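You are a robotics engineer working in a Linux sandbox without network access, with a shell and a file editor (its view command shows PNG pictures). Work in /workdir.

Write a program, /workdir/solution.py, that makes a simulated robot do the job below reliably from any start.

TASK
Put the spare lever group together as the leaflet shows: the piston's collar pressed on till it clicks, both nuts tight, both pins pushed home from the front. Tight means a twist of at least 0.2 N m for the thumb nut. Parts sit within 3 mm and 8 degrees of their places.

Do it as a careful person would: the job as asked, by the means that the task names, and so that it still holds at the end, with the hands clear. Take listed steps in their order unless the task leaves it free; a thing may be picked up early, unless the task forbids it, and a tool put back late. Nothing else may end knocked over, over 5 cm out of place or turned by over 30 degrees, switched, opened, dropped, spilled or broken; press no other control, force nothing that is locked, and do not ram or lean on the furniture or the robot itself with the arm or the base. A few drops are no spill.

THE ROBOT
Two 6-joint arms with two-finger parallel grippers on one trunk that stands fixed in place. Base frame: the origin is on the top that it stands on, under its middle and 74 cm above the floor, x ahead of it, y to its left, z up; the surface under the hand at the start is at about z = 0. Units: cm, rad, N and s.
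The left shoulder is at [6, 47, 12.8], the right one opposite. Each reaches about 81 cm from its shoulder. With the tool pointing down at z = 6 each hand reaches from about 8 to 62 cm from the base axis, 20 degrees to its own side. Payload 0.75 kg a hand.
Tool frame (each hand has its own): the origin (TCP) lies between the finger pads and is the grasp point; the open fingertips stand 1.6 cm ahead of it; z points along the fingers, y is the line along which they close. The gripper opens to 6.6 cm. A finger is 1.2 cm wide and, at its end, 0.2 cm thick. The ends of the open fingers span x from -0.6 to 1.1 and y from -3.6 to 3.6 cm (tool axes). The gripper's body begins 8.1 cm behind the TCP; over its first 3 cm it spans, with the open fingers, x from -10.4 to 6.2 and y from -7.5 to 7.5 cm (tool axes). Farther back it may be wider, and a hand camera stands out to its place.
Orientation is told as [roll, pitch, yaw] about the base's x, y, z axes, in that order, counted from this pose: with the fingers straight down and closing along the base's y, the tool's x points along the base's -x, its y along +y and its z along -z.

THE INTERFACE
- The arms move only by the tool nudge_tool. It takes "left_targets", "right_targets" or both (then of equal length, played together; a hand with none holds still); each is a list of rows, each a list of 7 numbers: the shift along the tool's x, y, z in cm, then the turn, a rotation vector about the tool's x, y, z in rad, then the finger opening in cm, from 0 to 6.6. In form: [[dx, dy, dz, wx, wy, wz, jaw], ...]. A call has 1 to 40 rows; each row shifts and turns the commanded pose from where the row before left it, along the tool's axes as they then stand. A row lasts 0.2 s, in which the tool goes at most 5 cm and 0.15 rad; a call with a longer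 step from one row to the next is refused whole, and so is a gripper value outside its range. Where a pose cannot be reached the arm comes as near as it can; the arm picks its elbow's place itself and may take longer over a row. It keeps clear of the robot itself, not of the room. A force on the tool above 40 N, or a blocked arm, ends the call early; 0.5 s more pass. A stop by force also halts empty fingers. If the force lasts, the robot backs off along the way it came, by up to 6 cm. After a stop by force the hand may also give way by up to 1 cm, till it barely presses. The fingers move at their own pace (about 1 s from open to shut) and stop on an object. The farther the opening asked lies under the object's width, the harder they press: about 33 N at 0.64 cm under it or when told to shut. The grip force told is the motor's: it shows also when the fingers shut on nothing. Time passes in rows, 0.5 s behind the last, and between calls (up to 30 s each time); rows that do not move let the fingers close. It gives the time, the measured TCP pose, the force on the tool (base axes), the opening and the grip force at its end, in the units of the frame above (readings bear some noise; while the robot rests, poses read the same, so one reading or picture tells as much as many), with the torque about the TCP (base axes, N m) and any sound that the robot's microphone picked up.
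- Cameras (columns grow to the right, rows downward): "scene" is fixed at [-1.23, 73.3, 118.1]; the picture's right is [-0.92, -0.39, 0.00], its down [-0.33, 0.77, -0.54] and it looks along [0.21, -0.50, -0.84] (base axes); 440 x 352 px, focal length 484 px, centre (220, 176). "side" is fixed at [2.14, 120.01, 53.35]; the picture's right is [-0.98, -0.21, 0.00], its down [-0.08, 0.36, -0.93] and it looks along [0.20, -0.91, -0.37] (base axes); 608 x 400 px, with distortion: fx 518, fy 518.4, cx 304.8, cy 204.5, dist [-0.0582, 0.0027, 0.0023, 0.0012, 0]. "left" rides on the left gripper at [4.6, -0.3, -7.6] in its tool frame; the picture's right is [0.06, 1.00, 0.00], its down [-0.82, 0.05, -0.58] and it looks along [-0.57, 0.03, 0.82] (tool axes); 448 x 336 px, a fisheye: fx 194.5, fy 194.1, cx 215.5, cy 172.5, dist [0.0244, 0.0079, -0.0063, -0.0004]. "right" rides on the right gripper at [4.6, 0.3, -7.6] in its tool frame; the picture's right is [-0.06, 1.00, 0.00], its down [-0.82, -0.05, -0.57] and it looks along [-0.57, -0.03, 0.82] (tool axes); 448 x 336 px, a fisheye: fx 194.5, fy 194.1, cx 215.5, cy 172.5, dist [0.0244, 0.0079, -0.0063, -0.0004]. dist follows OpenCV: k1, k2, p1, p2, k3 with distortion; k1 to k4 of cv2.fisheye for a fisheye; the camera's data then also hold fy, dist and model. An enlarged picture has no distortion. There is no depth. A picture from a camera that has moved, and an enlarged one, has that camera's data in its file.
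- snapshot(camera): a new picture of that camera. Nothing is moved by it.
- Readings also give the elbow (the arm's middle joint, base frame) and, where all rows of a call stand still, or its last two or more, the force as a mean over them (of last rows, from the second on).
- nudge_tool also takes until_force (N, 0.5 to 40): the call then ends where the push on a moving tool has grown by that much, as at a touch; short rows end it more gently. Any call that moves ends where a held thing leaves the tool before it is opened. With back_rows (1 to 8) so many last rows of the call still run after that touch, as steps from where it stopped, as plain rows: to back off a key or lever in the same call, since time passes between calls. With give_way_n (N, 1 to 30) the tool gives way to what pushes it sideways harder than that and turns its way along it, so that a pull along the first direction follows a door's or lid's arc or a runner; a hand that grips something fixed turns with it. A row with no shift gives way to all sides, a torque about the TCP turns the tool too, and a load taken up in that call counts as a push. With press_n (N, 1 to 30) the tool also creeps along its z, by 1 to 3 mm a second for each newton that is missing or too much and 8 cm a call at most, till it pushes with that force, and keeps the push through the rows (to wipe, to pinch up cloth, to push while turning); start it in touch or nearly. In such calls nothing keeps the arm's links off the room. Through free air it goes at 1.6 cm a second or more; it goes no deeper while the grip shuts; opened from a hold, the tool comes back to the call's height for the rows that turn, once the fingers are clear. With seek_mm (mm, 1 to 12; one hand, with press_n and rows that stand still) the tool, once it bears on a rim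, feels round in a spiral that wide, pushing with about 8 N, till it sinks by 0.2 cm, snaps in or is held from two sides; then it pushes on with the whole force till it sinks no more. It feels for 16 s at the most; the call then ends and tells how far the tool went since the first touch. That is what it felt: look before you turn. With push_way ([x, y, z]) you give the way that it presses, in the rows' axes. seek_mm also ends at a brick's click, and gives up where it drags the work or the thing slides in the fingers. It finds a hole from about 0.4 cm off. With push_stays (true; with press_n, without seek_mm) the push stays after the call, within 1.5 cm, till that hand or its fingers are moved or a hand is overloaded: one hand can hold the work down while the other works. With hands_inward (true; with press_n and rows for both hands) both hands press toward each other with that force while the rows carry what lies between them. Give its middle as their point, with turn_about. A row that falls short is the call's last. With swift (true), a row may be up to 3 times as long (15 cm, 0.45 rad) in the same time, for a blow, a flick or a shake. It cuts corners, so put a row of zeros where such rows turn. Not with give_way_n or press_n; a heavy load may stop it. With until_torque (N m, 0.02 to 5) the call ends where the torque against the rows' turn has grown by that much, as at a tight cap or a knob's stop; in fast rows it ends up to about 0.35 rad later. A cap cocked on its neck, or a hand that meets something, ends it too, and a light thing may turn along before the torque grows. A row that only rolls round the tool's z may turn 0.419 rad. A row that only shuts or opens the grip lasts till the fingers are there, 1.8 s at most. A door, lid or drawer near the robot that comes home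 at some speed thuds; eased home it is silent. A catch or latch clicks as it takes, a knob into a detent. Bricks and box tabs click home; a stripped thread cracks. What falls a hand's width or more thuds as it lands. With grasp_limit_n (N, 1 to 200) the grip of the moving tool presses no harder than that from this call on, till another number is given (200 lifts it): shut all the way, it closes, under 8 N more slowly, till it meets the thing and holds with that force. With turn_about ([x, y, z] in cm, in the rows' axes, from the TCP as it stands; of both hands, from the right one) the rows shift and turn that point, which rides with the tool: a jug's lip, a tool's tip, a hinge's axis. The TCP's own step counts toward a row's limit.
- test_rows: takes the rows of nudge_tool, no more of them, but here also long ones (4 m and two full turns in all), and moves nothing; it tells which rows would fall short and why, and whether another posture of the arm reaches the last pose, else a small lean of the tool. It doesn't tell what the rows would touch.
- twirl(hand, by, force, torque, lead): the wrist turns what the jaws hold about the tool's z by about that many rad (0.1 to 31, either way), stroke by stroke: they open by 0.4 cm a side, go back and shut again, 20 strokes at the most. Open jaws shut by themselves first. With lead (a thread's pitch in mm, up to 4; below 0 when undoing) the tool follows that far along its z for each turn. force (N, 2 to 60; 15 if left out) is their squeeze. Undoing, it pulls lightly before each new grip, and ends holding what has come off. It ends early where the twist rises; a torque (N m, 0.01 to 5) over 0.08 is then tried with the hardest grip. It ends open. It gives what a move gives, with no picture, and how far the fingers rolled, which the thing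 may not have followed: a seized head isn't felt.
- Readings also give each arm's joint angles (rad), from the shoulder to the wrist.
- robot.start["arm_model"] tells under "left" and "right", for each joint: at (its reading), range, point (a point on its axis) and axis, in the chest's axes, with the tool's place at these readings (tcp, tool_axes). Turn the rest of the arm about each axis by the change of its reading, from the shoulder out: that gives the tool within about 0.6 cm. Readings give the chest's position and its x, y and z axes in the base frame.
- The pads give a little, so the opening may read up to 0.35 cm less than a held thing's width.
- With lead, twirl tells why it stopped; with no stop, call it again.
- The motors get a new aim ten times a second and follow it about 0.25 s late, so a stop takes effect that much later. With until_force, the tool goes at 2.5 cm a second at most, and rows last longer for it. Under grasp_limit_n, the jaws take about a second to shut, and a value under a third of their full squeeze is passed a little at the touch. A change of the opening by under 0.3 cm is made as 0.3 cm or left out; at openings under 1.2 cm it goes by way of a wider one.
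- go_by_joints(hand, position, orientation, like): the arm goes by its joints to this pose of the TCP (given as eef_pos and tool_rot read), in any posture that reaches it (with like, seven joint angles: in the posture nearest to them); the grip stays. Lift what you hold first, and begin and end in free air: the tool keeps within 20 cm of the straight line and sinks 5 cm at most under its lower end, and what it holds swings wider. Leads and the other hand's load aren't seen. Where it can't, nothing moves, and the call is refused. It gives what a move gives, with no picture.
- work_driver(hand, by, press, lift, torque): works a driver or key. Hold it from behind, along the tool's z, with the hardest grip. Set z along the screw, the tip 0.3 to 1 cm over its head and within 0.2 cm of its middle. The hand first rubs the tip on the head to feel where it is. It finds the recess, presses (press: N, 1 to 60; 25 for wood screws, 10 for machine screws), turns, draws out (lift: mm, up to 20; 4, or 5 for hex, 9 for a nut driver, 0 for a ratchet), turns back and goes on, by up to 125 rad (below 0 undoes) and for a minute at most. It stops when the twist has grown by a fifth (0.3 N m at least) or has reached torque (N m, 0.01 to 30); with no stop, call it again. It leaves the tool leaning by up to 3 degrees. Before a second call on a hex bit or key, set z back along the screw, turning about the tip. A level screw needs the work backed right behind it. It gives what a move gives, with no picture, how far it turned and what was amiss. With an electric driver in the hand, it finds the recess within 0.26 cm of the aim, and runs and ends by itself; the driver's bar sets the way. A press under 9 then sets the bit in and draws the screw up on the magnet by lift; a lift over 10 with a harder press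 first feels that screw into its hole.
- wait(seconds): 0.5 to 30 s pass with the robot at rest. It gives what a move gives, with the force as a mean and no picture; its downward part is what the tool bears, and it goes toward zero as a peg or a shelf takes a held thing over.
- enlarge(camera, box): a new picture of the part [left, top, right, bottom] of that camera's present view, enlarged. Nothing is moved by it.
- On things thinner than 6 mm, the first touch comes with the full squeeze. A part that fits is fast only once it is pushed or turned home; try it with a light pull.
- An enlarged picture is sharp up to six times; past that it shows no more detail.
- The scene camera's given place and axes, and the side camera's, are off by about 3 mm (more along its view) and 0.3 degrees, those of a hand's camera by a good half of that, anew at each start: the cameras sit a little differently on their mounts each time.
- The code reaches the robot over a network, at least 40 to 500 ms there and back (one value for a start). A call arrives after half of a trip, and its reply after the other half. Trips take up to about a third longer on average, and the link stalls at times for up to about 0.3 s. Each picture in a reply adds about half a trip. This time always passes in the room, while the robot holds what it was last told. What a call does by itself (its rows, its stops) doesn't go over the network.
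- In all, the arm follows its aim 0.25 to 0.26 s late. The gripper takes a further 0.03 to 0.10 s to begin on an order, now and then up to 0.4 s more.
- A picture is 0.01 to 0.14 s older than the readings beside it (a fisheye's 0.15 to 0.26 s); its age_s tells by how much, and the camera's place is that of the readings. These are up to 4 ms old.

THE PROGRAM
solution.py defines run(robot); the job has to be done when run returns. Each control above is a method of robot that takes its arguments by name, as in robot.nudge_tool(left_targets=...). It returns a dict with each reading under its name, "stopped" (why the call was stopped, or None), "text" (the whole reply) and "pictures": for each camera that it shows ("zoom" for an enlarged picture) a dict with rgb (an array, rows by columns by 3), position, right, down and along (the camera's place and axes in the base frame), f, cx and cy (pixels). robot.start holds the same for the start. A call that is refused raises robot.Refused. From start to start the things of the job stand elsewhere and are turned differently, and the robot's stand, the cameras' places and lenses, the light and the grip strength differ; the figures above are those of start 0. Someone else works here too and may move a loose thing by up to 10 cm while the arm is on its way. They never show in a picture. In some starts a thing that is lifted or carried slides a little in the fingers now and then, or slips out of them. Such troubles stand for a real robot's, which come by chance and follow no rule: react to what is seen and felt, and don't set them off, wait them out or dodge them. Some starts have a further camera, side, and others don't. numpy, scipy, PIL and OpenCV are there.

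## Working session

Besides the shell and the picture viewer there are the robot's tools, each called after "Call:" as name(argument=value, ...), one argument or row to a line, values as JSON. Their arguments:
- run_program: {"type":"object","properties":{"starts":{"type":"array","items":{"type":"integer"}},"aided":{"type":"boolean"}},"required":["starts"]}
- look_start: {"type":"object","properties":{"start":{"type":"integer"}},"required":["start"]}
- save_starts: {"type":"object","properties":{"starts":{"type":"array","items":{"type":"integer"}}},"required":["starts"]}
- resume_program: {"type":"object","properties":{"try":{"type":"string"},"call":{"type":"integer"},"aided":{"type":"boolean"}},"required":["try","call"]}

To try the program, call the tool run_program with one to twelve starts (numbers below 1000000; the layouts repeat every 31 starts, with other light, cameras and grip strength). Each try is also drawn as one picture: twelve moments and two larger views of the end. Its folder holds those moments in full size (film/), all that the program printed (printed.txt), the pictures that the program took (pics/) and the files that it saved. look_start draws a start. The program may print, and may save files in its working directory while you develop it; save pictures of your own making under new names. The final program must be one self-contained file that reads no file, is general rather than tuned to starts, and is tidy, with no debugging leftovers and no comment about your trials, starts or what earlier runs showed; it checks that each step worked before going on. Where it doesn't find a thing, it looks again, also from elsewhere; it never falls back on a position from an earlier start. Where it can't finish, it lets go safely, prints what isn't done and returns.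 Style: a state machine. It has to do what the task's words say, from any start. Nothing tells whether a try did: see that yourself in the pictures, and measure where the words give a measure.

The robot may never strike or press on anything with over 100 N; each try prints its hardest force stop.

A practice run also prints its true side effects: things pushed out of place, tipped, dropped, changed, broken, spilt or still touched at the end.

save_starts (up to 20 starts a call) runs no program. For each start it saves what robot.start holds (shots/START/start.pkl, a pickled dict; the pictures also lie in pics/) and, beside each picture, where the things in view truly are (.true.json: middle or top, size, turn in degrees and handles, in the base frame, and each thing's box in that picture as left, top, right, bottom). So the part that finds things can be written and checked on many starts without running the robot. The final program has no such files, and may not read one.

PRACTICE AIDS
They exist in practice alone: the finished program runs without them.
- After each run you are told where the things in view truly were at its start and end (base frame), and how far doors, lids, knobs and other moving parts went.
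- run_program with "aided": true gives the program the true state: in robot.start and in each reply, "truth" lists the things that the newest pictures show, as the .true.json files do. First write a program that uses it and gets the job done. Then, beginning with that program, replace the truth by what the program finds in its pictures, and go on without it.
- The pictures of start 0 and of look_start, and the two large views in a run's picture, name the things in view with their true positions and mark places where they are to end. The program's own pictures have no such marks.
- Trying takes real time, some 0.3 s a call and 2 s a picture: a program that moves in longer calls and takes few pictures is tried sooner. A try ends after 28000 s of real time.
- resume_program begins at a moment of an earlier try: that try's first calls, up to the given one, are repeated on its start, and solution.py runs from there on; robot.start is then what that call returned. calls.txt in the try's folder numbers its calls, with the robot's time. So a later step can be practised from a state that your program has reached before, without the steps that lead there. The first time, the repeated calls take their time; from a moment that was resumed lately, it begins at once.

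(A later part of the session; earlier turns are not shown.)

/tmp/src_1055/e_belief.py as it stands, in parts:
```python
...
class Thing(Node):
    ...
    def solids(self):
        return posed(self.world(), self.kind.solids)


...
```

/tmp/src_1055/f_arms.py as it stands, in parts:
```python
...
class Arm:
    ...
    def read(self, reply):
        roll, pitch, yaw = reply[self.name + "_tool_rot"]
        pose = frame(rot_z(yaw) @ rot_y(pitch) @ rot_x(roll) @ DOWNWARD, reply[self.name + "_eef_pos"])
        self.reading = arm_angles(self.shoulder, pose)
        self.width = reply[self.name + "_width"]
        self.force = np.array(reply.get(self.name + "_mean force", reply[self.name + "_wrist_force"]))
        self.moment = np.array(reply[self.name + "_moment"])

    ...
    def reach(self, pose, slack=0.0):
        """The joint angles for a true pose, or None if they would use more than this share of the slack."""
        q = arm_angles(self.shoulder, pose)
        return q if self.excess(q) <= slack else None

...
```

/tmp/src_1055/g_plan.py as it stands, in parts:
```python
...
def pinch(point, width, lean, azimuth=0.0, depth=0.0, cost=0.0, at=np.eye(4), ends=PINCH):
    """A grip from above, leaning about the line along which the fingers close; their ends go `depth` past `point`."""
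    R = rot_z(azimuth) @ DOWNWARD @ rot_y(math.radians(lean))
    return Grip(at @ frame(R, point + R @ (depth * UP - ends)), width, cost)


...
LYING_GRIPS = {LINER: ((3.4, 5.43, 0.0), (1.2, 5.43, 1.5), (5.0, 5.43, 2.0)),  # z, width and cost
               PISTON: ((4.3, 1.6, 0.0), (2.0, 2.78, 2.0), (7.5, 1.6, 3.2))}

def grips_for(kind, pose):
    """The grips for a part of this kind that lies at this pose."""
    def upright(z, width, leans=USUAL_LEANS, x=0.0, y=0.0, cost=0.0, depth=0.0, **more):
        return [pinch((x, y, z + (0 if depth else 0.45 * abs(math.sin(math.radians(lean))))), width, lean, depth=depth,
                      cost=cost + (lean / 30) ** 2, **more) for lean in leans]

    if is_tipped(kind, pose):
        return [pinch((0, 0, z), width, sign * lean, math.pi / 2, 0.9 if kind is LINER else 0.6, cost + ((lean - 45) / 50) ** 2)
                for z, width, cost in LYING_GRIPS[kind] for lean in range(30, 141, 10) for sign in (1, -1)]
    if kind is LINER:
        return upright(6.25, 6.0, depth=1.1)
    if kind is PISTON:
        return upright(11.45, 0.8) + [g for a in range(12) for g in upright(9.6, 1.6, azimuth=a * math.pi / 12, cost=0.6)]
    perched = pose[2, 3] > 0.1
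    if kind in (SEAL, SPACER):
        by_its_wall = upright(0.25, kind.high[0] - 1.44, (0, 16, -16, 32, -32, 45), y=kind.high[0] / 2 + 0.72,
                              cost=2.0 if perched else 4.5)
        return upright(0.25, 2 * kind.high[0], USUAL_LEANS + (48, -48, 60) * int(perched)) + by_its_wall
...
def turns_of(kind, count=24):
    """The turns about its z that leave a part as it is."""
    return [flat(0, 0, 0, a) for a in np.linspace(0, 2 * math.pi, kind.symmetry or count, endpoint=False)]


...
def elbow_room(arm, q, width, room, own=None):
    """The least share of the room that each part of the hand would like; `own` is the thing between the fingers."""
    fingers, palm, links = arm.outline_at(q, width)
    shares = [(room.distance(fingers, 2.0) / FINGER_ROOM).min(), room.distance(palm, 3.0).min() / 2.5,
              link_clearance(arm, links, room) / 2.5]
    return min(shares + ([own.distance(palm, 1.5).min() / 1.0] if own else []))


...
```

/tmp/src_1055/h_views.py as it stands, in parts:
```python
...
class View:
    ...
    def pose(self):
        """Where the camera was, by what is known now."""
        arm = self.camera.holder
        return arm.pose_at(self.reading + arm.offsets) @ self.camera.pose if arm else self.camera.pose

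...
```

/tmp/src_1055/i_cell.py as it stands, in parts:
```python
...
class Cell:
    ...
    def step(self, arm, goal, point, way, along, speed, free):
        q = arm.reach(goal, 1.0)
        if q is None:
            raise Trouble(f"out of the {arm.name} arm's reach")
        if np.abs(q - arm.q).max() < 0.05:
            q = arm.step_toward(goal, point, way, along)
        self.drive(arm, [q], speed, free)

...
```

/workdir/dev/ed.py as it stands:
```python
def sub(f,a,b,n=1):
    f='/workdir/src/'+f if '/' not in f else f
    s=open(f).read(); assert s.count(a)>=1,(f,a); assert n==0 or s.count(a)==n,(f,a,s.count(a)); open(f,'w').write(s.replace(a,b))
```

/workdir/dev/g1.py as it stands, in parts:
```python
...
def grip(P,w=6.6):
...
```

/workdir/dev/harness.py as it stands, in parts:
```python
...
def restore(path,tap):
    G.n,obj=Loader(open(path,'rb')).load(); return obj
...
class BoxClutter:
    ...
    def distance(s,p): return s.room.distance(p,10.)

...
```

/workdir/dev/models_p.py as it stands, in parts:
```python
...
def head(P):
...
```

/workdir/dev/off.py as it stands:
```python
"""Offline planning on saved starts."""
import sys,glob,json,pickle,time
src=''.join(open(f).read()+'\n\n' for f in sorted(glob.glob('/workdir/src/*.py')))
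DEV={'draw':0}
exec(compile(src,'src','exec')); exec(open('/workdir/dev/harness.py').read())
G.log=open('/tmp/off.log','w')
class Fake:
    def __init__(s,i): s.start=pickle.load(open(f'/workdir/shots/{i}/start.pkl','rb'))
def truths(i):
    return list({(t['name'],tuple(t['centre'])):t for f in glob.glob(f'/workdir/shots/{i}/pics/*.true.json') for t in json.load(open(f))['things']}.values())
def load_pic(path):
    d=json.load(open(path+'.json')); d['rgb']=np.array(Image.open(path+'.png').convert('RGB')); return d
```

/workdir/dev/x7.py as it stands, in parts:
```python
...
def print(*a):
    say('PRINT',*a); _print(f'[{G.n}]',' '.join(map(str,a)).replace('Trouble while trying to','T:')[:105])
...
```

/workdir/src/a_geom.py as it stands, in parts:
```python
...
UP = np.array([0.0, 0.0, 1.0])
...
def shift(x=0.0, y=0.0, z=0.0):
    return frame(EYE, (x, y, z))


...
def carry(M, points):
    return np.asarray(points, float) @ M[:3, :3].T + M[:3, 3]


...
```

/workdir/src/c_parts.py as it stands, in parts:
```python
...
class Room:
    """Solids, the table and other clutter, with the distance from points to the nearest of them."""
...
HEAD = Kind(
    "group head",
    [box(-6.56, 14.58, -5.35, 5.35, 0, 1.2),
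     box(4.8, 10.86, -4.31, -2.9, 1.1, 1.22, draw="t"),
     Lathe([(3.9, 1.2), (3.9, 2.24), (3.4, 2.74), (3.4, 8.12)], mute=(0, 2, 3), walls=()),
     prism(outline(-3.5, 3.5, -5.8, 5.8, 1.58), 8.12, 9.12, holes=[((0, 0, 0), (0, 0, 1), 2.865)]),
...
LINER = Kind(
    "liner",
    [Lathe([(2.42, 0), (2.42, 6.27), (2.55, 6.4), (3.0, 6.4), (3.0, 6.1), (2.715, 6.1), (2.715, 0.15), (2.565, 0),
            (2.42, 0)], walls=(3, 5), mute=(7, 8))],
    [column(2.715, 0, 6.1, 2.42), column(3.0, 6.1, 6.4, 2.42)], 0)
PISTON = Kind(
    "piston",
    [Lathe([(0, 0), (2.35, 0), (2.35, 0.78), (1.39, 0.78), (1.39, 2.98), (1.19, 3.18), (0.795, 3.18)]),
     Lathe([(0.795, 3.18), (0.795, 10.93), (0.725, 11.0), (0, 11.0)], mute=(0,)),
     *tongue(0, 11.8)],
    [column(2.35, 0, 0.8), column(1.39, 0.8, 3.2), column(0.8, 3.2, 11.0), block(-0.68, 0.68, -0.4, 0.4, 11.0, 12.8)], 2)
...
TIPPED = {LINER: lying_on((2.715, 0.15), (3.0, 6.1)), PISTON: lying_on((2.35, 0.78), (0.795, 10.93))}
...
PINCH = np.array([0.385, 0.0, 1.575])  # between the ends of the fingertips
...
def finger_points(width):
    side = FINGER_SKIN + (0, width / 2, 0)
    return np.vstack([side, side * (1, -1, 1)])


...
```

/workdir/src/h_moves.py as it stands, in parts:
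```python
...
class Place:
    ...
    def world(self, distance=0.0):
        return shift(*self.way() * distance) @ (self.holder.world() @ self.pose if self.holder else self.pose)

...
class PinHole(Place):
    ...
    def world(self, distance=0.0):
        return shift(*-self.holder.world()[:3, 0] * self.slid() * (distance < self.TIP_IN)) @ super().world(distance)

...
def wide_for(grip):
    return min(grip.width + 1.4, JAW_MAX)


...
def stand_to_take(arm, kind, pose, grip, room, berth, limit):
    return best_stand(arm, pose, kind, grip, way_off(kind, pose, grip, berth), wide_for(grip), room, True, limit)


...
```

View /tmp/m.png

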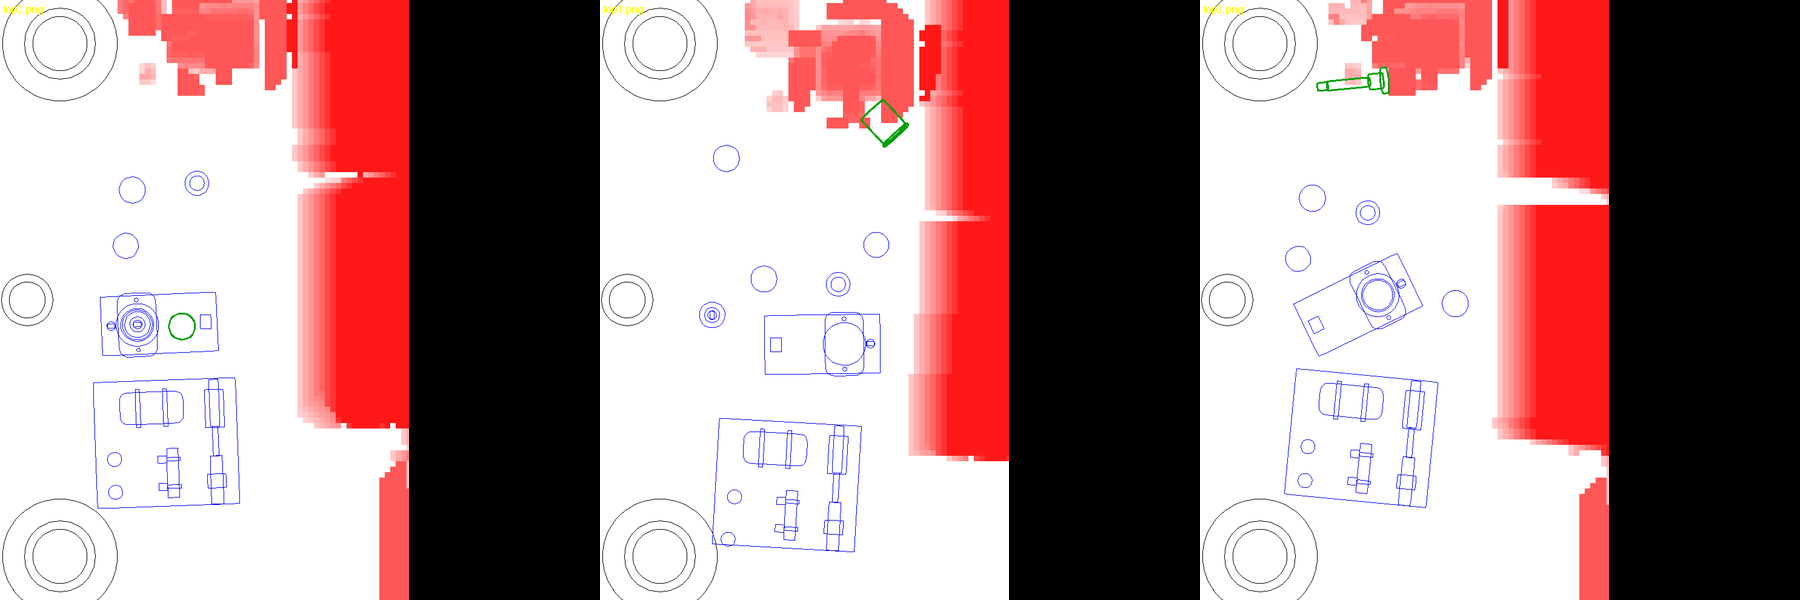

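```bash
cd /workdir; cp -r src /tmp/src_push; cp /tmp/src_1055/*.py src/; cat > /tmp/t5.py <<'E'
exec(open('/workdir/dev/off.py').read())
job=restore('/workdir/runs/098_start276/ck_t541.pkl',None); cell=job.cell; thing=job.step.thing; kind=thing.kind; pose=thing.world()
rooms=cell.rooms(thing)
for arm,room in rooms.items():
  for name,y,w in (('wall',kind.high[0]/2+0.72,kind.high[0]-1.44),('wall-',-kind.high[0]/2-0.72,kind.high[0]-1.44),('dia',0,4.8)):
    out=[]
    for lean in (45,52,58,64,70,-45,-52,-58):
        g=pinch((0,y,0.25+0.45*abs(math.sin(math.radians(lean)))),w,lean)
        es=[elbow_room(arm,q,wide_for(g),room) for turn in turns_of(kind) for q in [arm.reach(pose@turn@g.pose)] if q is not None]
        st=stand_to_take(arm,kind,pose,g,room,None,12.0)
        out.append(f'{lean}:'+(f'{max(es):.2f}' if es else '-')+(f'*{st.cost:.1f}' if st else ''))
    print(arm.name,name,out)
E
python3 /tmp/t5.py; grep -n "" runs/098_start279/log.txt | sed -n '/^[0-9]*: 34[6-9]/,$p' | grep -v " \. nudge" | cut -c1-210 | head -120
```

```text
left wall ['45:0.20', '52:-0.42', '58:-0.99', '64:-1.57', '70:-2.12', '-45:-0.26', '-52:-0.31', '-58:-0.24']
left wall- ['45:-0.29', '52:-0.39', '58:-0.99', '64:-1.57', '70:-2.12', '-45:-0.05', '-52:-0.04', '-58:0.32']
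left dia ['45:-0.28', '52:-0.39', '58:-0.98', '64:-1.56', '70:-2.12', '-45:-0.29', '-52:-0.34', '-58:-0.22']
right wall ['45:-0.17', '52:-0.40', '58:-0.99', '64:-1.57', '70:-2.13', '-45:0.03', '-52:0.00', '-58:0.05']
right wall- ['45:-0.11', '52:-0.43', '58:-0.99', '64:-1.57', '70:-2.14', '-45:-0.29', '-52:-0.19', '-58:-0.05']
right dia ['45:-0.22', '52:-0.39', '58:-0.99', '64:-1.58', '70:-2.13', '-45:-0.27', '-52:-0.25', '-58:-0.22']
742: 346  428.4  TRACE play < drive < step < ease < take < fetch
743: 346  428.4  CHECKPOINT t346 346
744: 346  428.4  PRINT Trouble while trying to put the piston in: the left arm stopped in row 4 (left hand): the held thing left the tool; the commanded pose is now the measured one
745: 346  428.4  STATE recover | put the piston in | real 654 cpu 89
746: 346  428.4  check_load(left,_)
747: 346  428.4  retreat(left)
749: 347  429.8   withdraw(left,_)
751: 348  435.0  check_load(right,_)
752: 348  435.0  retreat(right)
753: 348  435.0  STATE fetch | put the piston in | real 656 cpu 89
754: 348  435.0  approach(right,_)
755: 348  435.0   park(left)
756: 348  435.0    travel(left,_)
759: 350  442.4   travel(right,_,_)
761: 351  448.7    check_table(right)
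763: 354  449.8    see piston OK score 0.55 n 291 chi 0.8 off [-0.13 -0.16  0.03] [-0.5  3.7  1.2] sd 1.21 err [ 0.09 -0.28 -0.31] tilt 98.7/99 yaw -5.3/-10.0 cpu 0.4
764: 354  449.8  take(piston,_)
766: 355  460.1   approach(left,_)
767: 355  460.1    park(right)
768: 355  460.1     travel(right,_)
771: 357  467.3    travel(left,_,_)
773: 358  473.5     check_table(left)
775: 360  475.1   sight(left,piston)
776: 361  475.1      see piston OK score 0.61 n 425 chi 5.5 off [0.04 0.26 0.27] [ 0.6 -2.9 -0.1] sd 0.22 err [ 0.08 -0.12 -0.05] tilt 98.1/99 yaw -2.5/-10.0 cpu 0.2
777: 361  475.1   sight_tongue(left,piston)
778: 361  475.1   sight(left,piston)
779: 362  475.1      see piston OK score 0.60 n 430 chi 0.7 off [-0.    0.01  0.02] [ 0.1 -1.  -0.1] sd 0.11 err [ 0.08 -0.11 -0.05] tilt 98.1/99 yaw -1.5/-10.0 cpu 0.1
781: 363  476.6     settled across 0.14 along 0.02 turn 0.2 band [1.12 1.09 0.85 0.95 1.09 1.  ]
782: 363  476.6   ease(left,_,1.50)
791: 371  494.5    -> 0.04
792: 371  494.5     settled across 0.12 along 0.04 turn 0.1 band [1.12 1.09 0.85 0.95 1.09 1.  ]
793: 371  494.5   sight(left,piston)
794: 372  494.5      see piston OK score 0.67 n 387 chi 3.3 off [-0.    0.02 -0.07] [-0.2 -1.3 -0.2] sd 0.13 err [ 0.09 -0.1  -0.04] tilt 98.2/99 yaw -0.3/-10.0 cpu 0.1
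797: 374  496.7     settled across 0.08 along 0.08 turn 0.3 band [1.01 1.08 0.84 0.92 1.09 1.02]
798: 374  496.7   ease(left,_,0.90)
806: 381  506.1    -> 0.28
809: 383  508.0     settled across 0.14 along 0.27 turn 0.4 band [1.01 1.08 0.84 0.92 1.09 1.02]
812: 385  509.6  TRACE take < fetch
813: 385  509.6  PRINT Trouble while trying to put the piston in: the grip on the piston is 4.09 cm wide
814: 385  509.6  STATE recover | put the piston in | real 715 cpu 99
815: 385  509.6  check_load(left,_)
816: 385  509.6  retreat(left)
818: 386  511.6   withdraw(left,_)
820: 387  516.8  check_load(right,_)
821: 387  516.8  retreat(right)
822: 387  516.8  STATE search | put the piston in | real 717 cpu 99
823: 387  516.8  search()
825: 388  518.2   search_with(left)
826: 389  518.2    seen_at_haunt(left,piston)
827: 390  518.2       see piston OK score 0.61 n 322 chi 1.3 off [-0.09  0.05  0.11] [ 0.2  0.1 -0.3] sd 0.25 err [-0.01 -0.17 -0.02] tilt 98.0/99 yaw -0.0/-10.0 cpu 0.2
828: 390  518.2     -> True
829: 390  518.2  STATE fetch | put the piston in | real 719 cpu 99
830: 390  518.2  approach(right,_)
831: 390  518.2   park(left)
832: 390  518.2    travel(left,_)
835: 392  526.0   travel(right,_,_)
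837: 393  532.3    check_table(right)
839: 396  533.4    see piston OK score 0.58 n 290 chi 0.8 off [-0.09 -0.14  0.07] [-0.8  3.6  1.7] sd 1.21 err [ 0.08 -0.24 -0.26] tilt 99.0/99 yaw -3.9/-10.0 cpu 0.3
840: 396  533.4  take(piston,_)
842: 397  546.0   approach(left,_)
843: 397  546.0    park(right)
844: 397  546.0     travel(right,_)
847: 399  553.2    travel(left,_,_)
849: 400  559.5     check_table(left)
851: 402  561.0   sight(left,piston)
852: 403  561.0      see piston OK score 0.58 n 427 chi 4.9 off [0.06 0.03 0.24] [ 1.4 -2.1 -0.1] sd 0.21 err [ 0.04 -0.21 -0.06] tilt 97.7/99 yaw -1.9/-10.0 cpu 0.2
853: 403  561.0   sight_tongue(left,piston)
854: 403  561.0   sight(left,piston)
855: 404  561.0      see piston OK score 0.59 n 425 chi 0.6 off [ 0.01 -0.01 -0.02] [ 0.2 -0.7 -0.1] sd 0.11 err [ 0.03 -0.21 -0.06] tilt 97.7/99 yaw -1.1/-10.0 cpu 0.1
857: 405  562.4     settled across 0.10 along -0.09 turn 0.3 band [1.   1.04 0.93 1.14 0.87 0.89]
858: 405  562.4   ease(left,_,1.50)
867: 413  580.3    -> 0.12
868: 413  580.3     settled across 0.04 along 0.12 turn 0.2 band [1.   1.04 0.93 1.14 0.87 0.89]
869: 413  580.3   sight(left,piston)
870: 414  580.3      see piston OK score 0.68 n 432 chi 9.1 off [ 0.01  0.03 -0.15] [-0.4 -1.  -0. ] sd 0.13 err [ 0.01 -0.2  -0.03] tilt 98.0/99 yaw -0.2/-10.0 cpu 0.1
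871: 414  580.3     settled across 0.05 along -0.01 turn 0.9 band [1.   1.04 0.93 1.14 0.87 0.89]
872: 414  580.3   ease(left,_,0.90)
879: 420  589.0    -> 0.02
880: 420  589.0     settled across 0.12 along 0.02 turn 0.6 band [1.   1.04 0.93 1.14 0.87 0.89]
883: 422  590.6  TRACE take < fetch
884: 422  590.6  PRINT Trouble while trying to put the piston in: the grip on the piston is 4.20 cm wide
885: 422  590.6  STATE recover | put the piston in | real 785 cpu 112
886: 422  590.6  check_load(left,_)
887: 422  590.6  retreat(left)
889: 423  591.9   withdraw(left,_)
891: 424  597.2  check_load(right,_)
892: 424  597.2  retreat(right)
893: 424  597.2  STATE give_up | put the piston in | real 787 cpu 112
894: 424  597.2  STATE finish | put the piston in | real 787 cpu 112
895: 424  597.2  park(left)
896: 424  597.2   travel(left,_)
899: 426  604.6  park(right)
900: 426  604.6  PRINT Not done: put the piston in; put the first seal on; put the spacer ring on; put the second seal on; put the collar on; press the collar till it clicks; put the cover on; turn the piston r
```

```bash
cd /workdir; grep -h -B2 "PRINT Trouble" runs/098_*/log.txt | grep -v "CHECKPOINT\|^--" | grep -A1 TRACE | grep -v "^--" | paste - - | grep -v "DROP\|not found" | sed 's/  */ /g; s/PRINT Trouble while trying to//; s/; the commanded.*//' | cut -c1-220; cat > /tmp/t6.py <<'E'
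exec(open('/workdir/dev/off.py').read())
for kind in (PISTON,LINER):
    own=Room(kind.solids,table=False)
    G_=grips_for(kind,TIPPED[kind])
    print(kind.name)
    for i in range(0,len(G_),24):
        print(' ',[f'{own.distance(carry(g.pose,finger_points(g.width+0.4))).min():.1f}' for g in G_[i:i+24:2]])
        print(' ',[f'{own.distance(carry(g.pose,finger_points(g.width+0.4))).min():.1f}' for g in G_[i+1:i+24:2]])
E
python3 /tmp/t6.py; grep "PLAN" runs/098_start279/log.txt
```

```text
 283 347.3 TRACE play < drive < take < fetch	 283 347.3  put the liner in: the left arm stopped in row 11 (left hand): the held thing left the tool
 511 673.7 TRACE play < drive < travel < approach < approach < bring < fit	 511 673.7  put the first seal on: the left arm stopped in row 23 (left hand): the held thing left the tool
 541 741.4 TRACE make_room	 541 741.4  put the first seal on: no grip for the seal
 543 774.7 TRACE make_room	 543 774.7  put the first seal on: no grip for the seal
 543 774.7 TRACE make_room	 543 774.7  put the first seal on: no grip for the seal
 543 774.7 TRACE make_room	 543 774.7  put the first seal on: no grip for the seal
 230 293.1 TRACE play < drive < take < fetch	 230 293.1  put the piston in: the left arm stopped in row 7 (left hand): the held thing left the tool
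 252 324.6 TRACE play < drive < travel < approach < approach < bring < fit	 252 324.6  put the piston in: the left arm stopped in row 5 (left hand): the held thing left the tool
 346 428.4 TRACE play < drive < step < ease < take < fetch	 346 428.4  put the piston in: the left arm stopped in row 4 (left hand): the held thing left the tool
 385 509.6 TRACE take < fetch	 385 509.6  put the piston in: the grip on the piston is 4.09 cm wide
 422 590.6 TRACE take < fetch	 422 590.6  put the piston in: the grip on the piston is 4.20 cm wide
 148 215.7 TRACE creep_down < take < fetch	 148 215.7  put the liner in: no room for the hand at the liner
 304 524.3 TRACE play < drive < take < fetch	 304 524.3  put the piston in: the left arm stopped in row 6 (left hand): the held thing left the tool
 377 624.0 TRACE travel < approach < approach < bring < fit	 377 624.0  put the piston in: no free way for the left arm
 159 254.5 TRACE play < drive < take < fetch	 159 254.5  put the liner in: the left arm stopped in row 11 (left hand): the held thing left the tool
 170 268.3 TRACE make_room	 170 268.3  put the liner in: no grip for the liner
 172 268.3 TRACE make_room	 172 268.3  put the liner in: no grip for the liner
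 174 268.3 TRACE make_room	 174 268.3  put the liner in: no grip for the liner
 177 360.9 TRACE make_room	 177 360.9  put the liner in: no grip for the liner
 351 562.0 TRACE play < drive < travel < approach < approach < bring < fit	 351 562.0  put the piston in: the left arm stopped in row 6 (left hand): the held thing left the tool
 422 630.0 TRACE creep_down < take < fetch	 422 630.0  put the piston in: no room for the hand at the piston
 457 708.0 TRACE sight < fit	 457 708.0  put the piston in: the piston is not where it was
 662 1046.3 TRACE sight < take < fetch	 662 1046.3  put the second seal on: the seal is not where it was
 705 1122.5 TRACE play < drive < travel < approach < approach < bring < fit	 705 1122.5  put the second seal on: the right arm stopped in row 23 (right hand): the held thing left the tool
 185 213.6 TRACE sight < fit	 185 213.6  put the liner in: the liner is not where it was
 222 282.5 TRACE look_at_load < take < fetch	 222 282.5  put the liner in: the liner is not seen in the hand
 338 419.4 TRACE check_table < travel < approach < approach < inspect < fetch	 338 419.4  put the piston in: not in its place: spacer ring
 375 479.8 TRACE make_room	 375 479.8  put the piston in: no grip for the piston
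 377 479.8 TRACE make_room	 377 479.8  put the piston in: no grip for the piston
 379 479.8 TRACE make_room	 379 479.8  put the piston in: no grip for the piston
 381 479.8 TRACE make_room	 381 479.8  put the piston in: no grip for the piston
 210 265.3 TRACE sight < take < fetch	 210 265.3  put the liner in: the liner is not where it was
 267 346.0 TRACE play < drive < take < fetch	 267 346.0  put the piston in: the left arm stopped in row 7 (left hand): the held thing left the tool
 362 481.6 TRACE play < drive < travel < approach < approach < bring < fit	 362 481.6  put the piston in: the left arm stopped in row 4 (left hand): the held thing left the tool
 415 526.8 TRACE check_table < travel < approach < approach < inspect < fetch	 415 526.8  put the piston in: not in its place: piston
 505 670.0 TRACE check_table < travel < approach < approach < take < fetch	 505 670.0  put the first seal on: not in its place: spacer ring
 594 814.8 TRACE sight < take < fetch	 594 814.8  put the first seal on: the seal is not where it was
 642 870.3 TRACE check_table < travel < approach < approach < take < fetch	 642 870.3  put the spacer ring on: not in its place: seal
piston
  ['0.2', '0.2', '0.2', '0.2', '0.2', '0.2', '0.1', '0.0', '-0.1', '-0.2', '-0.3', '-0.3']
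  ['0.2', '0.2', '0.2', '0.2', '0.2', '0.2', '0.3', '0.1', '-0.0', '-0.1', '-0.2', '-0.2']
  ['0.2', '0.2', '0.2', '0.2', '0.2', '0.2', '0.0', '-0.1', '-0.3', '-0.3', '-0.4', '-0.4']
  ['0.2', '0.2', '0.2', '0.2', '0.2', '0.2', '0.2', '0.1', '-0.2', '-0.3', '-0.3', '-0.3']
  ['0.2', '0.2', '0.2', '0.2', '0.2', '0.2', '0.3', '0.2', '0.2', '0.2', '0.2', '0.2']
  ['0.2', '0.2', '0.2', '0.2', '0.2', '0.2', '0.3', '0.2', '0.2', '0.2', '0.2', '0.2']
liner
  ['0.2', '0.2', '0.2', '0.2', '0.2', '0.3', '0.3', '0.3', '0.2', '0.2', '0.2', '0.2']
  ['0.2', '0.2', '0.2', '0.2', '0.2', '0.3', '0.3', '0.3', '0.2', '0.2', '0.2', '0.2']
  ['0.2', '0.2', '0.2', '0.2', '0.2', '0.3', '0.3', '0.3', '0.2', '0.2', '0.2', '0.2']
  ['0.2', '0.2', '0.2', '0.2', '0.2', '0.3', '0.3', '0.3', '0.2', '0.2', '0.2', '0.2']
  ['0.1', '0.1', '0.1', '0.1', '0.1', '0.2', '0.3', '0.3', '0.2', '0.2', '0.1', '0.1']
  ['0.1', '0.1', '0.1', '0.1', '0.1', '0.1', '0.2', '0.2', '0.2', '0.2', '0.1', '0.1']
 106  117.8  PLAN left cost 0.08 grip 0.07 home
 130  145.5  PLAN left cost 0.41 grip 0.28 home
 167  194.7  PLAN left cost 0.44 grip 0.28 home
 201  241.2  PLAN left cost 3.93 grip 0.01 RELAY
 251  322.2  PLAN left cost 0.42 grip 0.28 home
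```

```bash
cd /workdir; cat > /tmp/e4.py <<'E'
exec(open('dev/ed.py').read())
sub('g_plan.py','''        return [pinch((0, 0, z), width, sign * lean, math.pi / 2, 0.9 if kind is LINER else 0.6, cost + ((lean - 45) / 50) ** 2)
                for z, width, cost in LYING_GRIPS[kind] for lean in range(30, 141, 10) for sign in (1, -1)]
''','''        grips = [pinch((0, 0, z), width, sign * lean, math.pi / 2, 0.9 if kind is LINER else 0.6, cost + ((lean - 45) / 50) ** 2)
                 for z, width, cost in LYING_GRIPS[kind] for lean in range(30, 141, 10) for sign in (1, -1)]
        own = Room(kind.solids, table=False)  # no thicker part of it may come between the fingers
        return [grip for grip in grips if own.distance(carry(grip.pose, finger_points(grip.width + 0.4))).min() > 0.05]
''')
sub('g_plan.py','PISTON: ((4.3, 1.6, 0.0), (2.0, 2.78, 2.0), (7.5, 1.6, 3.2))}','PISTON: ((4.3, 1.6, 0.0), (2.0, 2.78, 2.0), (6.0, 1.6, 1.5), (7.5, 1.6, 3.2))}')
E
python3 /tmp/e4.py; cat > /tmp/t6.py <<'E'
exec(open('/workdir/dev/off.py').read())
for g in grips_for(PISTON,TIPPED[PISTON]): print(f'{carry(g.pose,PINCH-0.6*UP)[2]:.1f}/{math.degrees(math.acos(-g.pose[2,2])):.0f}',end=' ')
print()
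rng=np.random.default_rng(0)
tot=np.zeros(4)
for a in ('098_start276/ck_t541','098_start277/ck_02','098_start281/ck_02','098_start284/ck_02','098_start287/ck_02','098_start280/ck_02'):
    job=restore(f'/workdir/runs/{a}.pkl',None); cell=job.cell; thing=job.steps[2].thing; kind=thing.kind
    rooms=cell.rooms(thing); H=job.head.world(); R=Room(HEAD.solids[1:],table=False); res=[]
    while len(res)<8:
        p=shift(rng.uniform(3,12),rng.uniform(-5,5),1.2)
        if R.distance(carry(p,kind.points)).min()<0: continue
        pose=H@p
        def ok(gs): return any(stand_to_take(arm,kind,pose,g,room,None,9.0) for g in gs for arm,room in rooms.items())
        def wall(s,leans): return [pinch((0,s*(kind.high[0]/2+0.72),0.25+0.45*abs(math.sin(math.radians(l)))),kind.high[0]-1.44,l) for l in leans]
        a_=ok(grips_for(kind,pose)); b_=a_ or ok(wall(-1,(0,16,-16,32,-32,45))); c_=b_ or ok(wall(1,(-45,-58,-68,38))+wall(-1,(-45,-58,-68,38)))
        res.append((p[:2,3].round(1).tolist(),int(a_),int(b_),int(c_))); tot+=(1,a_,b_,c_)
    print(a,[r for r in res if not r[1]],flush=True)
print(tot)
E
timeout 550 python3 /tmp/t6.py
```

```text
4.3/30 4.3/30 4.3/40 4.3/40 4.3/50 4.3/50 4.3/60 4.3/60 4.3/70 4.3/70 4.3/80 4.3/80 4.3/90 4.3/90 4.3/100 2.0/30 2.0/30 2.0/40 2.0/40 2.0/50 2.0/50 2.0/60 2.0/60 2.0/70 2.0/70 2.0/80 2.0/80 2.0/90 2.0/100 6.0/30 6.0/30 6.0/40 6.0/40 6.0/50 6.0/50 6.0/60 6.0/60 6.0/70 6.0/70 6.0/80 6.0/80 6.0/90 6.0/90 6.0/100 6.0/100 6.0/110 6.0/110 6.0/120 6.0/120 6.0/130 6.0/130 6.0/140 7.5/30 7.5/30 7.5/40 7.5/40 7.5/50 7.5/50 7.5/60 7.5/60 7.5/70 7.5/70 7.5/80 7.5/80 7.5/90 7.5/90 7.5/100 7.5/100 7.5/110 7.5/110 7.5/120 7.5/120 7.5/130 7.5/130 7.5/140 7.5/140 
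098_start276/ck_t541 []
098_start277/ck_02 [([8.5, -1.2], 0, 1, 1)]
098_start281/ck_02 []
098_start284/ck_02 []
098_start287/ck_02 []
098_start280/ck_02 [([6.4, -0.7], 0, 0, 0)]
[48. 46. 47. 47.]
```

```bash
cd /workdir; ls; ls dev; diff -r src /tmp/src_1055 | head -80; wc -l dev/clean_1055.py
```

```text
dev
pics
runs
shots
solution.py
src
start0
ab.py
ab2.py
ba0.py
base0.py
build.py
c1.py
c2.py
c3.py
c4.py
c5.py
chk.py
cl.py
clean_0310.py
clean_0500.py
clean_0640.py
clean_1000.py
clean_1055.py
e2.py
e3.py
e4.py
e5.py
ed.py
em1.py
em2.py
expl.py
f1.py
fb.py
fin.py
fin2.py
fr1.py
fr2.py
fr3.py
fr4.py
fr5.py
fr6.py
fr7.py
fr8.py
g1.py
gate.py
gridview.py
harness.py
hd.py
hd2.py
kin0.py
lay.py
lev.py
lg.sh
lint.py
lq.sh
lv.py
models_p.py
mont.py
n1.py
ng.py
nuts.py
off.py
p1.py
pa.py
pe.py
push.py
pv.py
pv2.py
rc.py
rc2.py
rv.py
s1.py
s2.py
s3.py
s4.py
s5.py
s6.py
s7.py
s8.py
s9.py
sb.py
slips.py
smoke.py
tb.py
tools.py
tp.py
tr.py
tw.py
x1.py
x11.py
x12.py
x13.py
x14.py
x2.py
x3.py
x4.py
x5.py
x6.py
x7.py
x8.py
x9.py
diff -r src/g_plan.py /tmp/src_1055/g_plan.py
27c27
<                PISTON: ((4.3, 1.6, 0.0), (2.0, 2.78, 2.0), (6.0, 1.6, 1.5), (7.5, 1.6, 3.2))}
---
>                PISTON: ((4.3, 1.6, 0.0), (2.0, 2.78, 2.0), (7.5, 1.6, 3.2))}
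37,40c37,38
<         grips = [pinch((0, 0, z), width, sign * lean, math.pi / 2, 0.9 if kind is LINER else 0.6, cost + ((lean - 45) / 50) ** 2)
<                  for z, width, cost in LYING_GRIPS[kind] for lean in range(30, 141, 10) for sign in (1, -1)]
<         own = Room(kind.solids, table=False)  # no thicker part of it may come between the fingers
<         return [grip for grip in grips if own.distance(carry(grip.pose, finger_points(grip.width + 0.4))).min() > 0.05]
---
>         return [pinch((0, 0, z), width, sign * lean, math.pi / 2, 0.9 if kind is LINER else 0.6, cost + ((lean - 45) / 50) ** 2)
>                 for z, width, cost in LYING_GRIPS[kind] for lean in range(30, 141, 10) for sign in (1, -1)]
2923 dev/clean_1055.py
```

```bash
cd /workdir; cp dev/clean_1055.py solution.py; cat src/g_plan.py
```

```text
# ---------------------------------------------------------------- grips

class Grip:
    """The tool's pose in a part's frame, the part's width there, and how much this grip is to be avoided."""

    def __init__(self, pose, width, cost):
        self.pose, self.width, self.cost = pose, width, cost


def pinch(point, width, lean, azimuth=0.0, depth=0.0, cost=0.0, at=np.eye(4), ends=PINCH):
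    """A grip from above, leaning about the line along which the fingers close; their ends go `depth` past `point`."""
    R = rot_z(azimuth) @ DOWNWARD @ rot_y(math.radians(lean))
    return Grip(at @ frame(R, point + R @ (depth * UP - ends)), width, cost)


def poke(z, width, lean, cost, at=np.eye(4)):
    """A pose of the fingers in which the lower corners of their ends bear on a face at height z."""
    return pinch((0, 0, z), width, lean, cost=cost, at=at, ends=PINCH - (0.45 * np.clip(lean / 10, -1, 1), 0, 0))


ON_ROLL_AXIS = PINCH * (0, 0, 1)
USUAL_LEANS = (0, 8, -8, 16, -16, 24, -24, 32, -32, -40)
HEAD_UP = frame(rot_x(math.pi))  # a pin's frame, turned over
PIN_LEANS = [(sign * lean, ((lean - 50) / 40) ** 2 + tip_hidden)
             for lean in (75, 65, 55, 45, 30, 15) for sign, tip_hidden in ((-1, 0), (1, 0.7))]
LYING_GRIPS = {LINER: ((3.4, 5.43, 0.0), (1.2, 5.43, 1.5), (5.0, 5.43, 2.0)),  # z, width and cost
               PISTON: ((4.3, 1.6, 0.0), (2.0, 2.78, 2.0), (6.0, 1.6, 1.5), (7.5, 1.6, 3.2))}


def grips_for(kind, pose):
    """The grips for a part of this kind that lies at this pose."""
    def upright(z, width, leans=USUAL_LEANS, x=0.0, y=0.0, cost=0.0, depth=0.0, **more):
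        return [pinch((x, y, z + (0 if depth else 0.45 * abs(math.sin(math.radians(lean))))), width, lean, depth=depth,
                      cost=cost + (lean / 30) ** 2, **more) for lean in leans]

    if is_tipped(kind, pose):
        grips = [pinch((0, 0, z), width, sign * lean, math.pi / 2, 0.9 if kind is LINER else 0.6, cost + ((lean - 45) / 50) ** 2)
                 for z, width, cost in LYING_GRIPS[kind] for lean in range(30, 141, 10) for sign in (1, -1)]
        own = Room(kind.solids, table=False)  # no thicker part of it may come between the fingers
        return [grip for grip in grips if own.distance(carry(grip.pose, finger_points(grip.width + 0.4))).min() > 0.05]
    if kind is LINER:
        return upright(6.25, 6.0, depth=1.1)
    if kind is PISTON:
        return upright(11.45, 0.8) + [g for a in range(12) for g in upright(9.6, 1.6, azimuth=a * math.pi / 12, cost=0.6)]
    perched = pose[2, 3] > 0.1
    if kind in (SEAL, SPACER):
        by_its_wall = upright(0.25, kind.high[0] - 1.44, (0, 16, -16, 32, -32, 45), y=kind.high[0] / 2 + 0.72,
                              cost=2.0 if perched else 4.5)
        return upright(0.25, 2 * kind.high[0], USUAL_LEANS + (48, -48, 60) * int(perched)) + by_its_wall
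    if kind is COLLAR:
        return upright(0.7, 2.7, USUAL_LEANS + (40, 48, 56) * int(perched))
    if kind is NUT:
        return upright(0.6, 2.6, ends=ON_ROLL_AXIS)
    if kind is COVER:
        return [g for y in np.arange(-3.5, 3.6, 0.5) for g in upright(
            0.25, 5.8, range(-45, 36, 5), y=y, azimuth=math.pi / 2, cost=(y / 2) ** 2)]
    if kind is LEVER:
        return [g for a in (0, math.pi) for g in upright(-0.3, 1.68, x=1.7, azimuth=a)]
    from_the_tip = [(sign * lean, 1 + lean / 90) for lean in range(90, 151, 12) for sign in (1, -1) if pose[2, 3] < 2]
    return [pinch((0, 0, 0.95), 1.38, lean, depth=0.35, cost=cost, at=HEAD_UP) for lean, cost in PIN_LEANS + from_the_tip]


def turns_of(kind, count=24):
    """The turns about its z that leave a part as it is."""
    return [flat(0, 0, 0, a) for a in np.linspace(0, 2 * math.pi, kind.symmetry or count, endpoint=False)]


# ---------------------------------------------------------------- postures and ways

FINGER_ROOM = np.tile(np.minimum(0.25 * (PINCH[2] - FINGER_SKIN[:, 2]), 1.2) + 0.1, 2)
LINK_RADIUS, FREE_AIR, TRAVEL_HEIGHTS = 4.5, 1.8, (17.5, 20.5, 24.0, 28.5)
NO_LOAD = np.zeros((0, 3))
BETWEEN_FINGERS = PINCH - np.outer(np.arange(0, 8, 1.5), UP)


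def posture_cost(arm, q):
    """Low for postures far from the arm's limits, above all from a straight elbow, with the forearm little rolled."""
    near = np.r_[np.minimum(q - JOINT_LOW, JOINT_HIGH - q) / (0.3, 0.2, 0.3, 0.3, 0.3, 0.4),
                 (SHOULDER_LIFTS - arm.burden(q)) / 12]
    straight = max(0.0, 1.0 + ELBOW_SET - q[2])
    return float((np.maximum(1 - near, 0) ** 2).sum() + 14 * straight ** 2 + 0.03 * q[5] ** 2 + 0.2 * q[3] ** 2)


def link_clearance(arm, links, room):
    away = np.linalg.norm(links[:, :2] - arm.shoulder[:2], axis=1) > 18
    return room.distance(links[away], 10.0).min() - LINK_RADIUS if away.any() else 5.0


def elbow_room(arm, q, width, room, own=None):
    """The least share of the room that each part of the hand would like; `own` is the thing between the fingers."""
    fingers, palm, links = arm.outline_at(q, width)
    shares = [(room.distance(fingers, 2.0) / FINGER_ROOM).min(), room.distance(palm, 3.0).min() / 2.5,
              link_clearance(arm, links, room) / 2.5]
    return min(shares + ([own.distance(palm, 1.5).min() / 1.0] if own else []))


def clearance(arm, q, width, room, load):
    fingers, palm, links = arm.outline_at(q, width)
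    points = np.vstack([fingers[::3], palm, carry(arm.pose_at(q), np.vstack([load, BETWEEN_FINGERS]))])
    return min(room.distance(points).min(), link_clearance(arm, links, room) + 1.0)


def leaned_into_reach(arm, tool, pivot, bend=0.62):
    """The posture for a pose, with the hand leaning about `pivot` if it has to, to reach it or to keep the elbow's `bend`."""
    axis = unit(np.cross(pivot - arm.shoulder, UP)) * np.sign(norm((pivot - arm.shoulder)[:2]) - 32)
    for lean in np.radians(np.arange(0, 39, 1.5)):
        q = arm.reach(shift(*pivot) @ frame(rot(axis * lean)) @ shift(*-pivot) @ tool)
        if q is not None and q[2] > ELBOW_SET + bend:
            return q
    return None


def way_out(arm, tool, back, width, room, load=NO_LOAD, rise=0.0):
    """Postures from a pose out into free air: straight by `back`, then up by `rise` at least. None if there is no way."""
    way = [arm.reach(shift(*back * t) @ tool, 0.8) for t in np.linspace(0, 1, int(norm(back) / 1.5) + 2)]
    if any(q is None for q in way):
        return None
    tool = shift(*back) @ tool
    hanging = carry(tool, np.vstack([load, PINCH]))
    pivot = np.r_[carry(tool, PINCH)[:2], hanging[:, 2].min()]
    for height in np.arange(1.5, 26, 1.5):
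        q = leaned_into_reach(arm, shift(z=height) @ tool, pivot + UP * height)
        if q is None or elbow_room(arm, q, width, room) < 0.15:
            return None
        way.append(q)
        if height >= rise and clearance(arm, q, width, room, load) >= FREE_AIR:
            return way
    return None


class Stand:
    """How an arm stands to hold a part at some pose: the part's turn, the way out from there, and the cost."""

    def __init__(self, turn, way, cost):
        self.turn, self.way, self.cost = turn, way, cost


def best_stand(arm, pose, kind, grip, back, width, room, loaded, limit=9.0, slack=0.0):
    """The best way to hold a part of this kind at `pose` with this grip, or None."""
    options = []
    for turn in turns_of(kind):
        q, drawn_back = (arm.reach(shift(*back * t) @ pose @ turn @ grip.pose, slack) for t in (0, 1))
        if q is not None and drawn_back is not None:
            options.append((max(posture_cost(arm, q), posture_cost(arm, drawn_back)), q, turn))
    own = Room(posed(pose, kind.solids), table=False)
    load = carry(inv(grip.pose), kind.points) if loaded else NO_LOAD
    options.sort(key=lambda o: o[0])
    rated = []
    for _ in range(6):
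        while options and options[0][0] < min([limit] + [r[0] for r in rated]):
            cost, q, turn = options.pop(0)
            share = elbow_room(arm, q, width, room, own)
            if share > 0.15:
                rated.append((cost + 4 * max(0.0, 1 - share) ** 2 + 20 * max(0.0, 0.27 - share), turn))
        rated.sort(key=lambda r: r[0])
        if not rated or rated[0][0] >= limit:
            break
        cost, turn = rated.pop(0)
        way = way_out(arm, pose @ turn @ grip.pose, back, width, room, load)
        if way and any(way_up(arm, way[-1], width, room, load, height, 1.8) for height in TRAVEL_HEIGHTS[1:3]):
            return Stand(turn, way, cost)
    return None


def lowest(arm, q, load):
    return carry(arm.pose_at(q), np.vstack([load, PINCH]))[:, 2].min()


def lifted(arm, q, load, height):
    """The posture with the hand straight above, leaning if it has to, and all that hangs above `height`."""
    tool, rise = arm.pose_at(q), height - lowest(arm, q, load)
    above = leaned_into_reach(arm, shift(z=rise) @ tool, carry(tool, PINCH) + UP * rise) if rise > 0 else q
    return swung_up(arm, q, load, height) if above is None or np.abs(above - q).max() > 1.0 else above


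def swung_up(arm, q, load, height):
    """The posture with the arm swung up about the shoulder till all that hangs is above `height`."""
    q = q.copy()
    while lowest(arm, q, load) < height and q[1] > JOINT_LOW[1] + 0.3:
        q[1] -= 0.03
        q[4] = min(q[4] + 0.03, max(q[4], JOINT_HIGH[4] - 0.05))
        if q[1] + q[2] > 2.2:
            q[2] -= 0.03
            q[4] = min(q[4] + 0.03, JOINT_HIGH[4] - 0.05)
    return q


def free_way(arm, postures, width, room, load, margin):
    """Whether straight lines in joint space through these postures keep clear by `margin`, or less near the ends."""
    ends = [(arm.pose_at(q)[:3, 3], clearance(arm, q, width, room, load) - 0.4) for q in (postures[0], postures[-1])]
    slack = max(0.3, arm.excess(postures[0]), arm.excess(postures[-1]))
    for a, b in zip(postures, postures[1:]):
        count = int(np.abs((b - a) * (55, 55, 40, 20, 20, 12)).max() / 2.0) + 1
        for t in np.arange(1, count + 1) / count:
            q = a + (b - a) * t
            wanted = min([margin] + [spare + 0.2 * norm(arm.pose_at(q)[:3, 3] - end) for end, spare in ends])
            if arm.excess(q) > slack + 0.01 or clearance(arm, q, width, room, load) < wanted:
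                return False
    return True


def way_up(arm, q, width, room, load, height, margin):
    """Postures from `q` in free air up to a height, by a step aside if something overhangs. None if there is no way."""
    def climbs():
        yield [lifted(arm, q, load, height)]
        yield [swung_up(arm, q, load, height)]
        for distance, angle in itertools.product((3, 6, 10), np.arange(8) * math.pi / 4):
            aside = arm.reach(shift(*rot_z(angle)[:, 0] * distance + UP * 1.5) @ arm.pose_at(q))
            if aside is not None:
                yield [aside, lifted(arm, aside, load, height)]

    for stops in climbs():
        if (arm.excess(stops[-1]) <= max(0.3, arm.excess(q)) and clearance(arm, stops[-1], width, room, load) > margin
                and free_way(arm, [q, *stops], width, room, load, margin)):
            return stops
    return None


def route(arm, goal, width, room, load):
    """The postures up and over the top of what stands on the table, and those down to `goal`; None if there is no way."""
    start = arm.q
    if norm(arm.pose_at(start)[:3, 3] - arm.pose_at(goal)[:3, 3]) < 7 and free_way(arm, [start, goal], width, room, load, 3.0):
        return [], [goal]
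    for margin, height in itertools.product((3.0, 1.5), TRAVEL_HEIGHTS):
        up = way_up(arm, start, width, room, load, height, margin)
        down = up and way_up(arm, goal, width, room, load, height, margin)
        for pull in (0, 0.3, 0.6) if down else ():
            drawn = [np.clip(swung_up(arm, q + (0, -pull, pull, 0, 0, 0), load, height), JOINT_LOW, JOINT_HIGH)
                     for q in (up[-1], down[-1]) if pull]
            if free_way(arm, [up[-1], *drawn, down[-1]], width, room, load, margin):
                return [*up, *drawn, down[-1]], [*down[:-1], goal]
    return None
```

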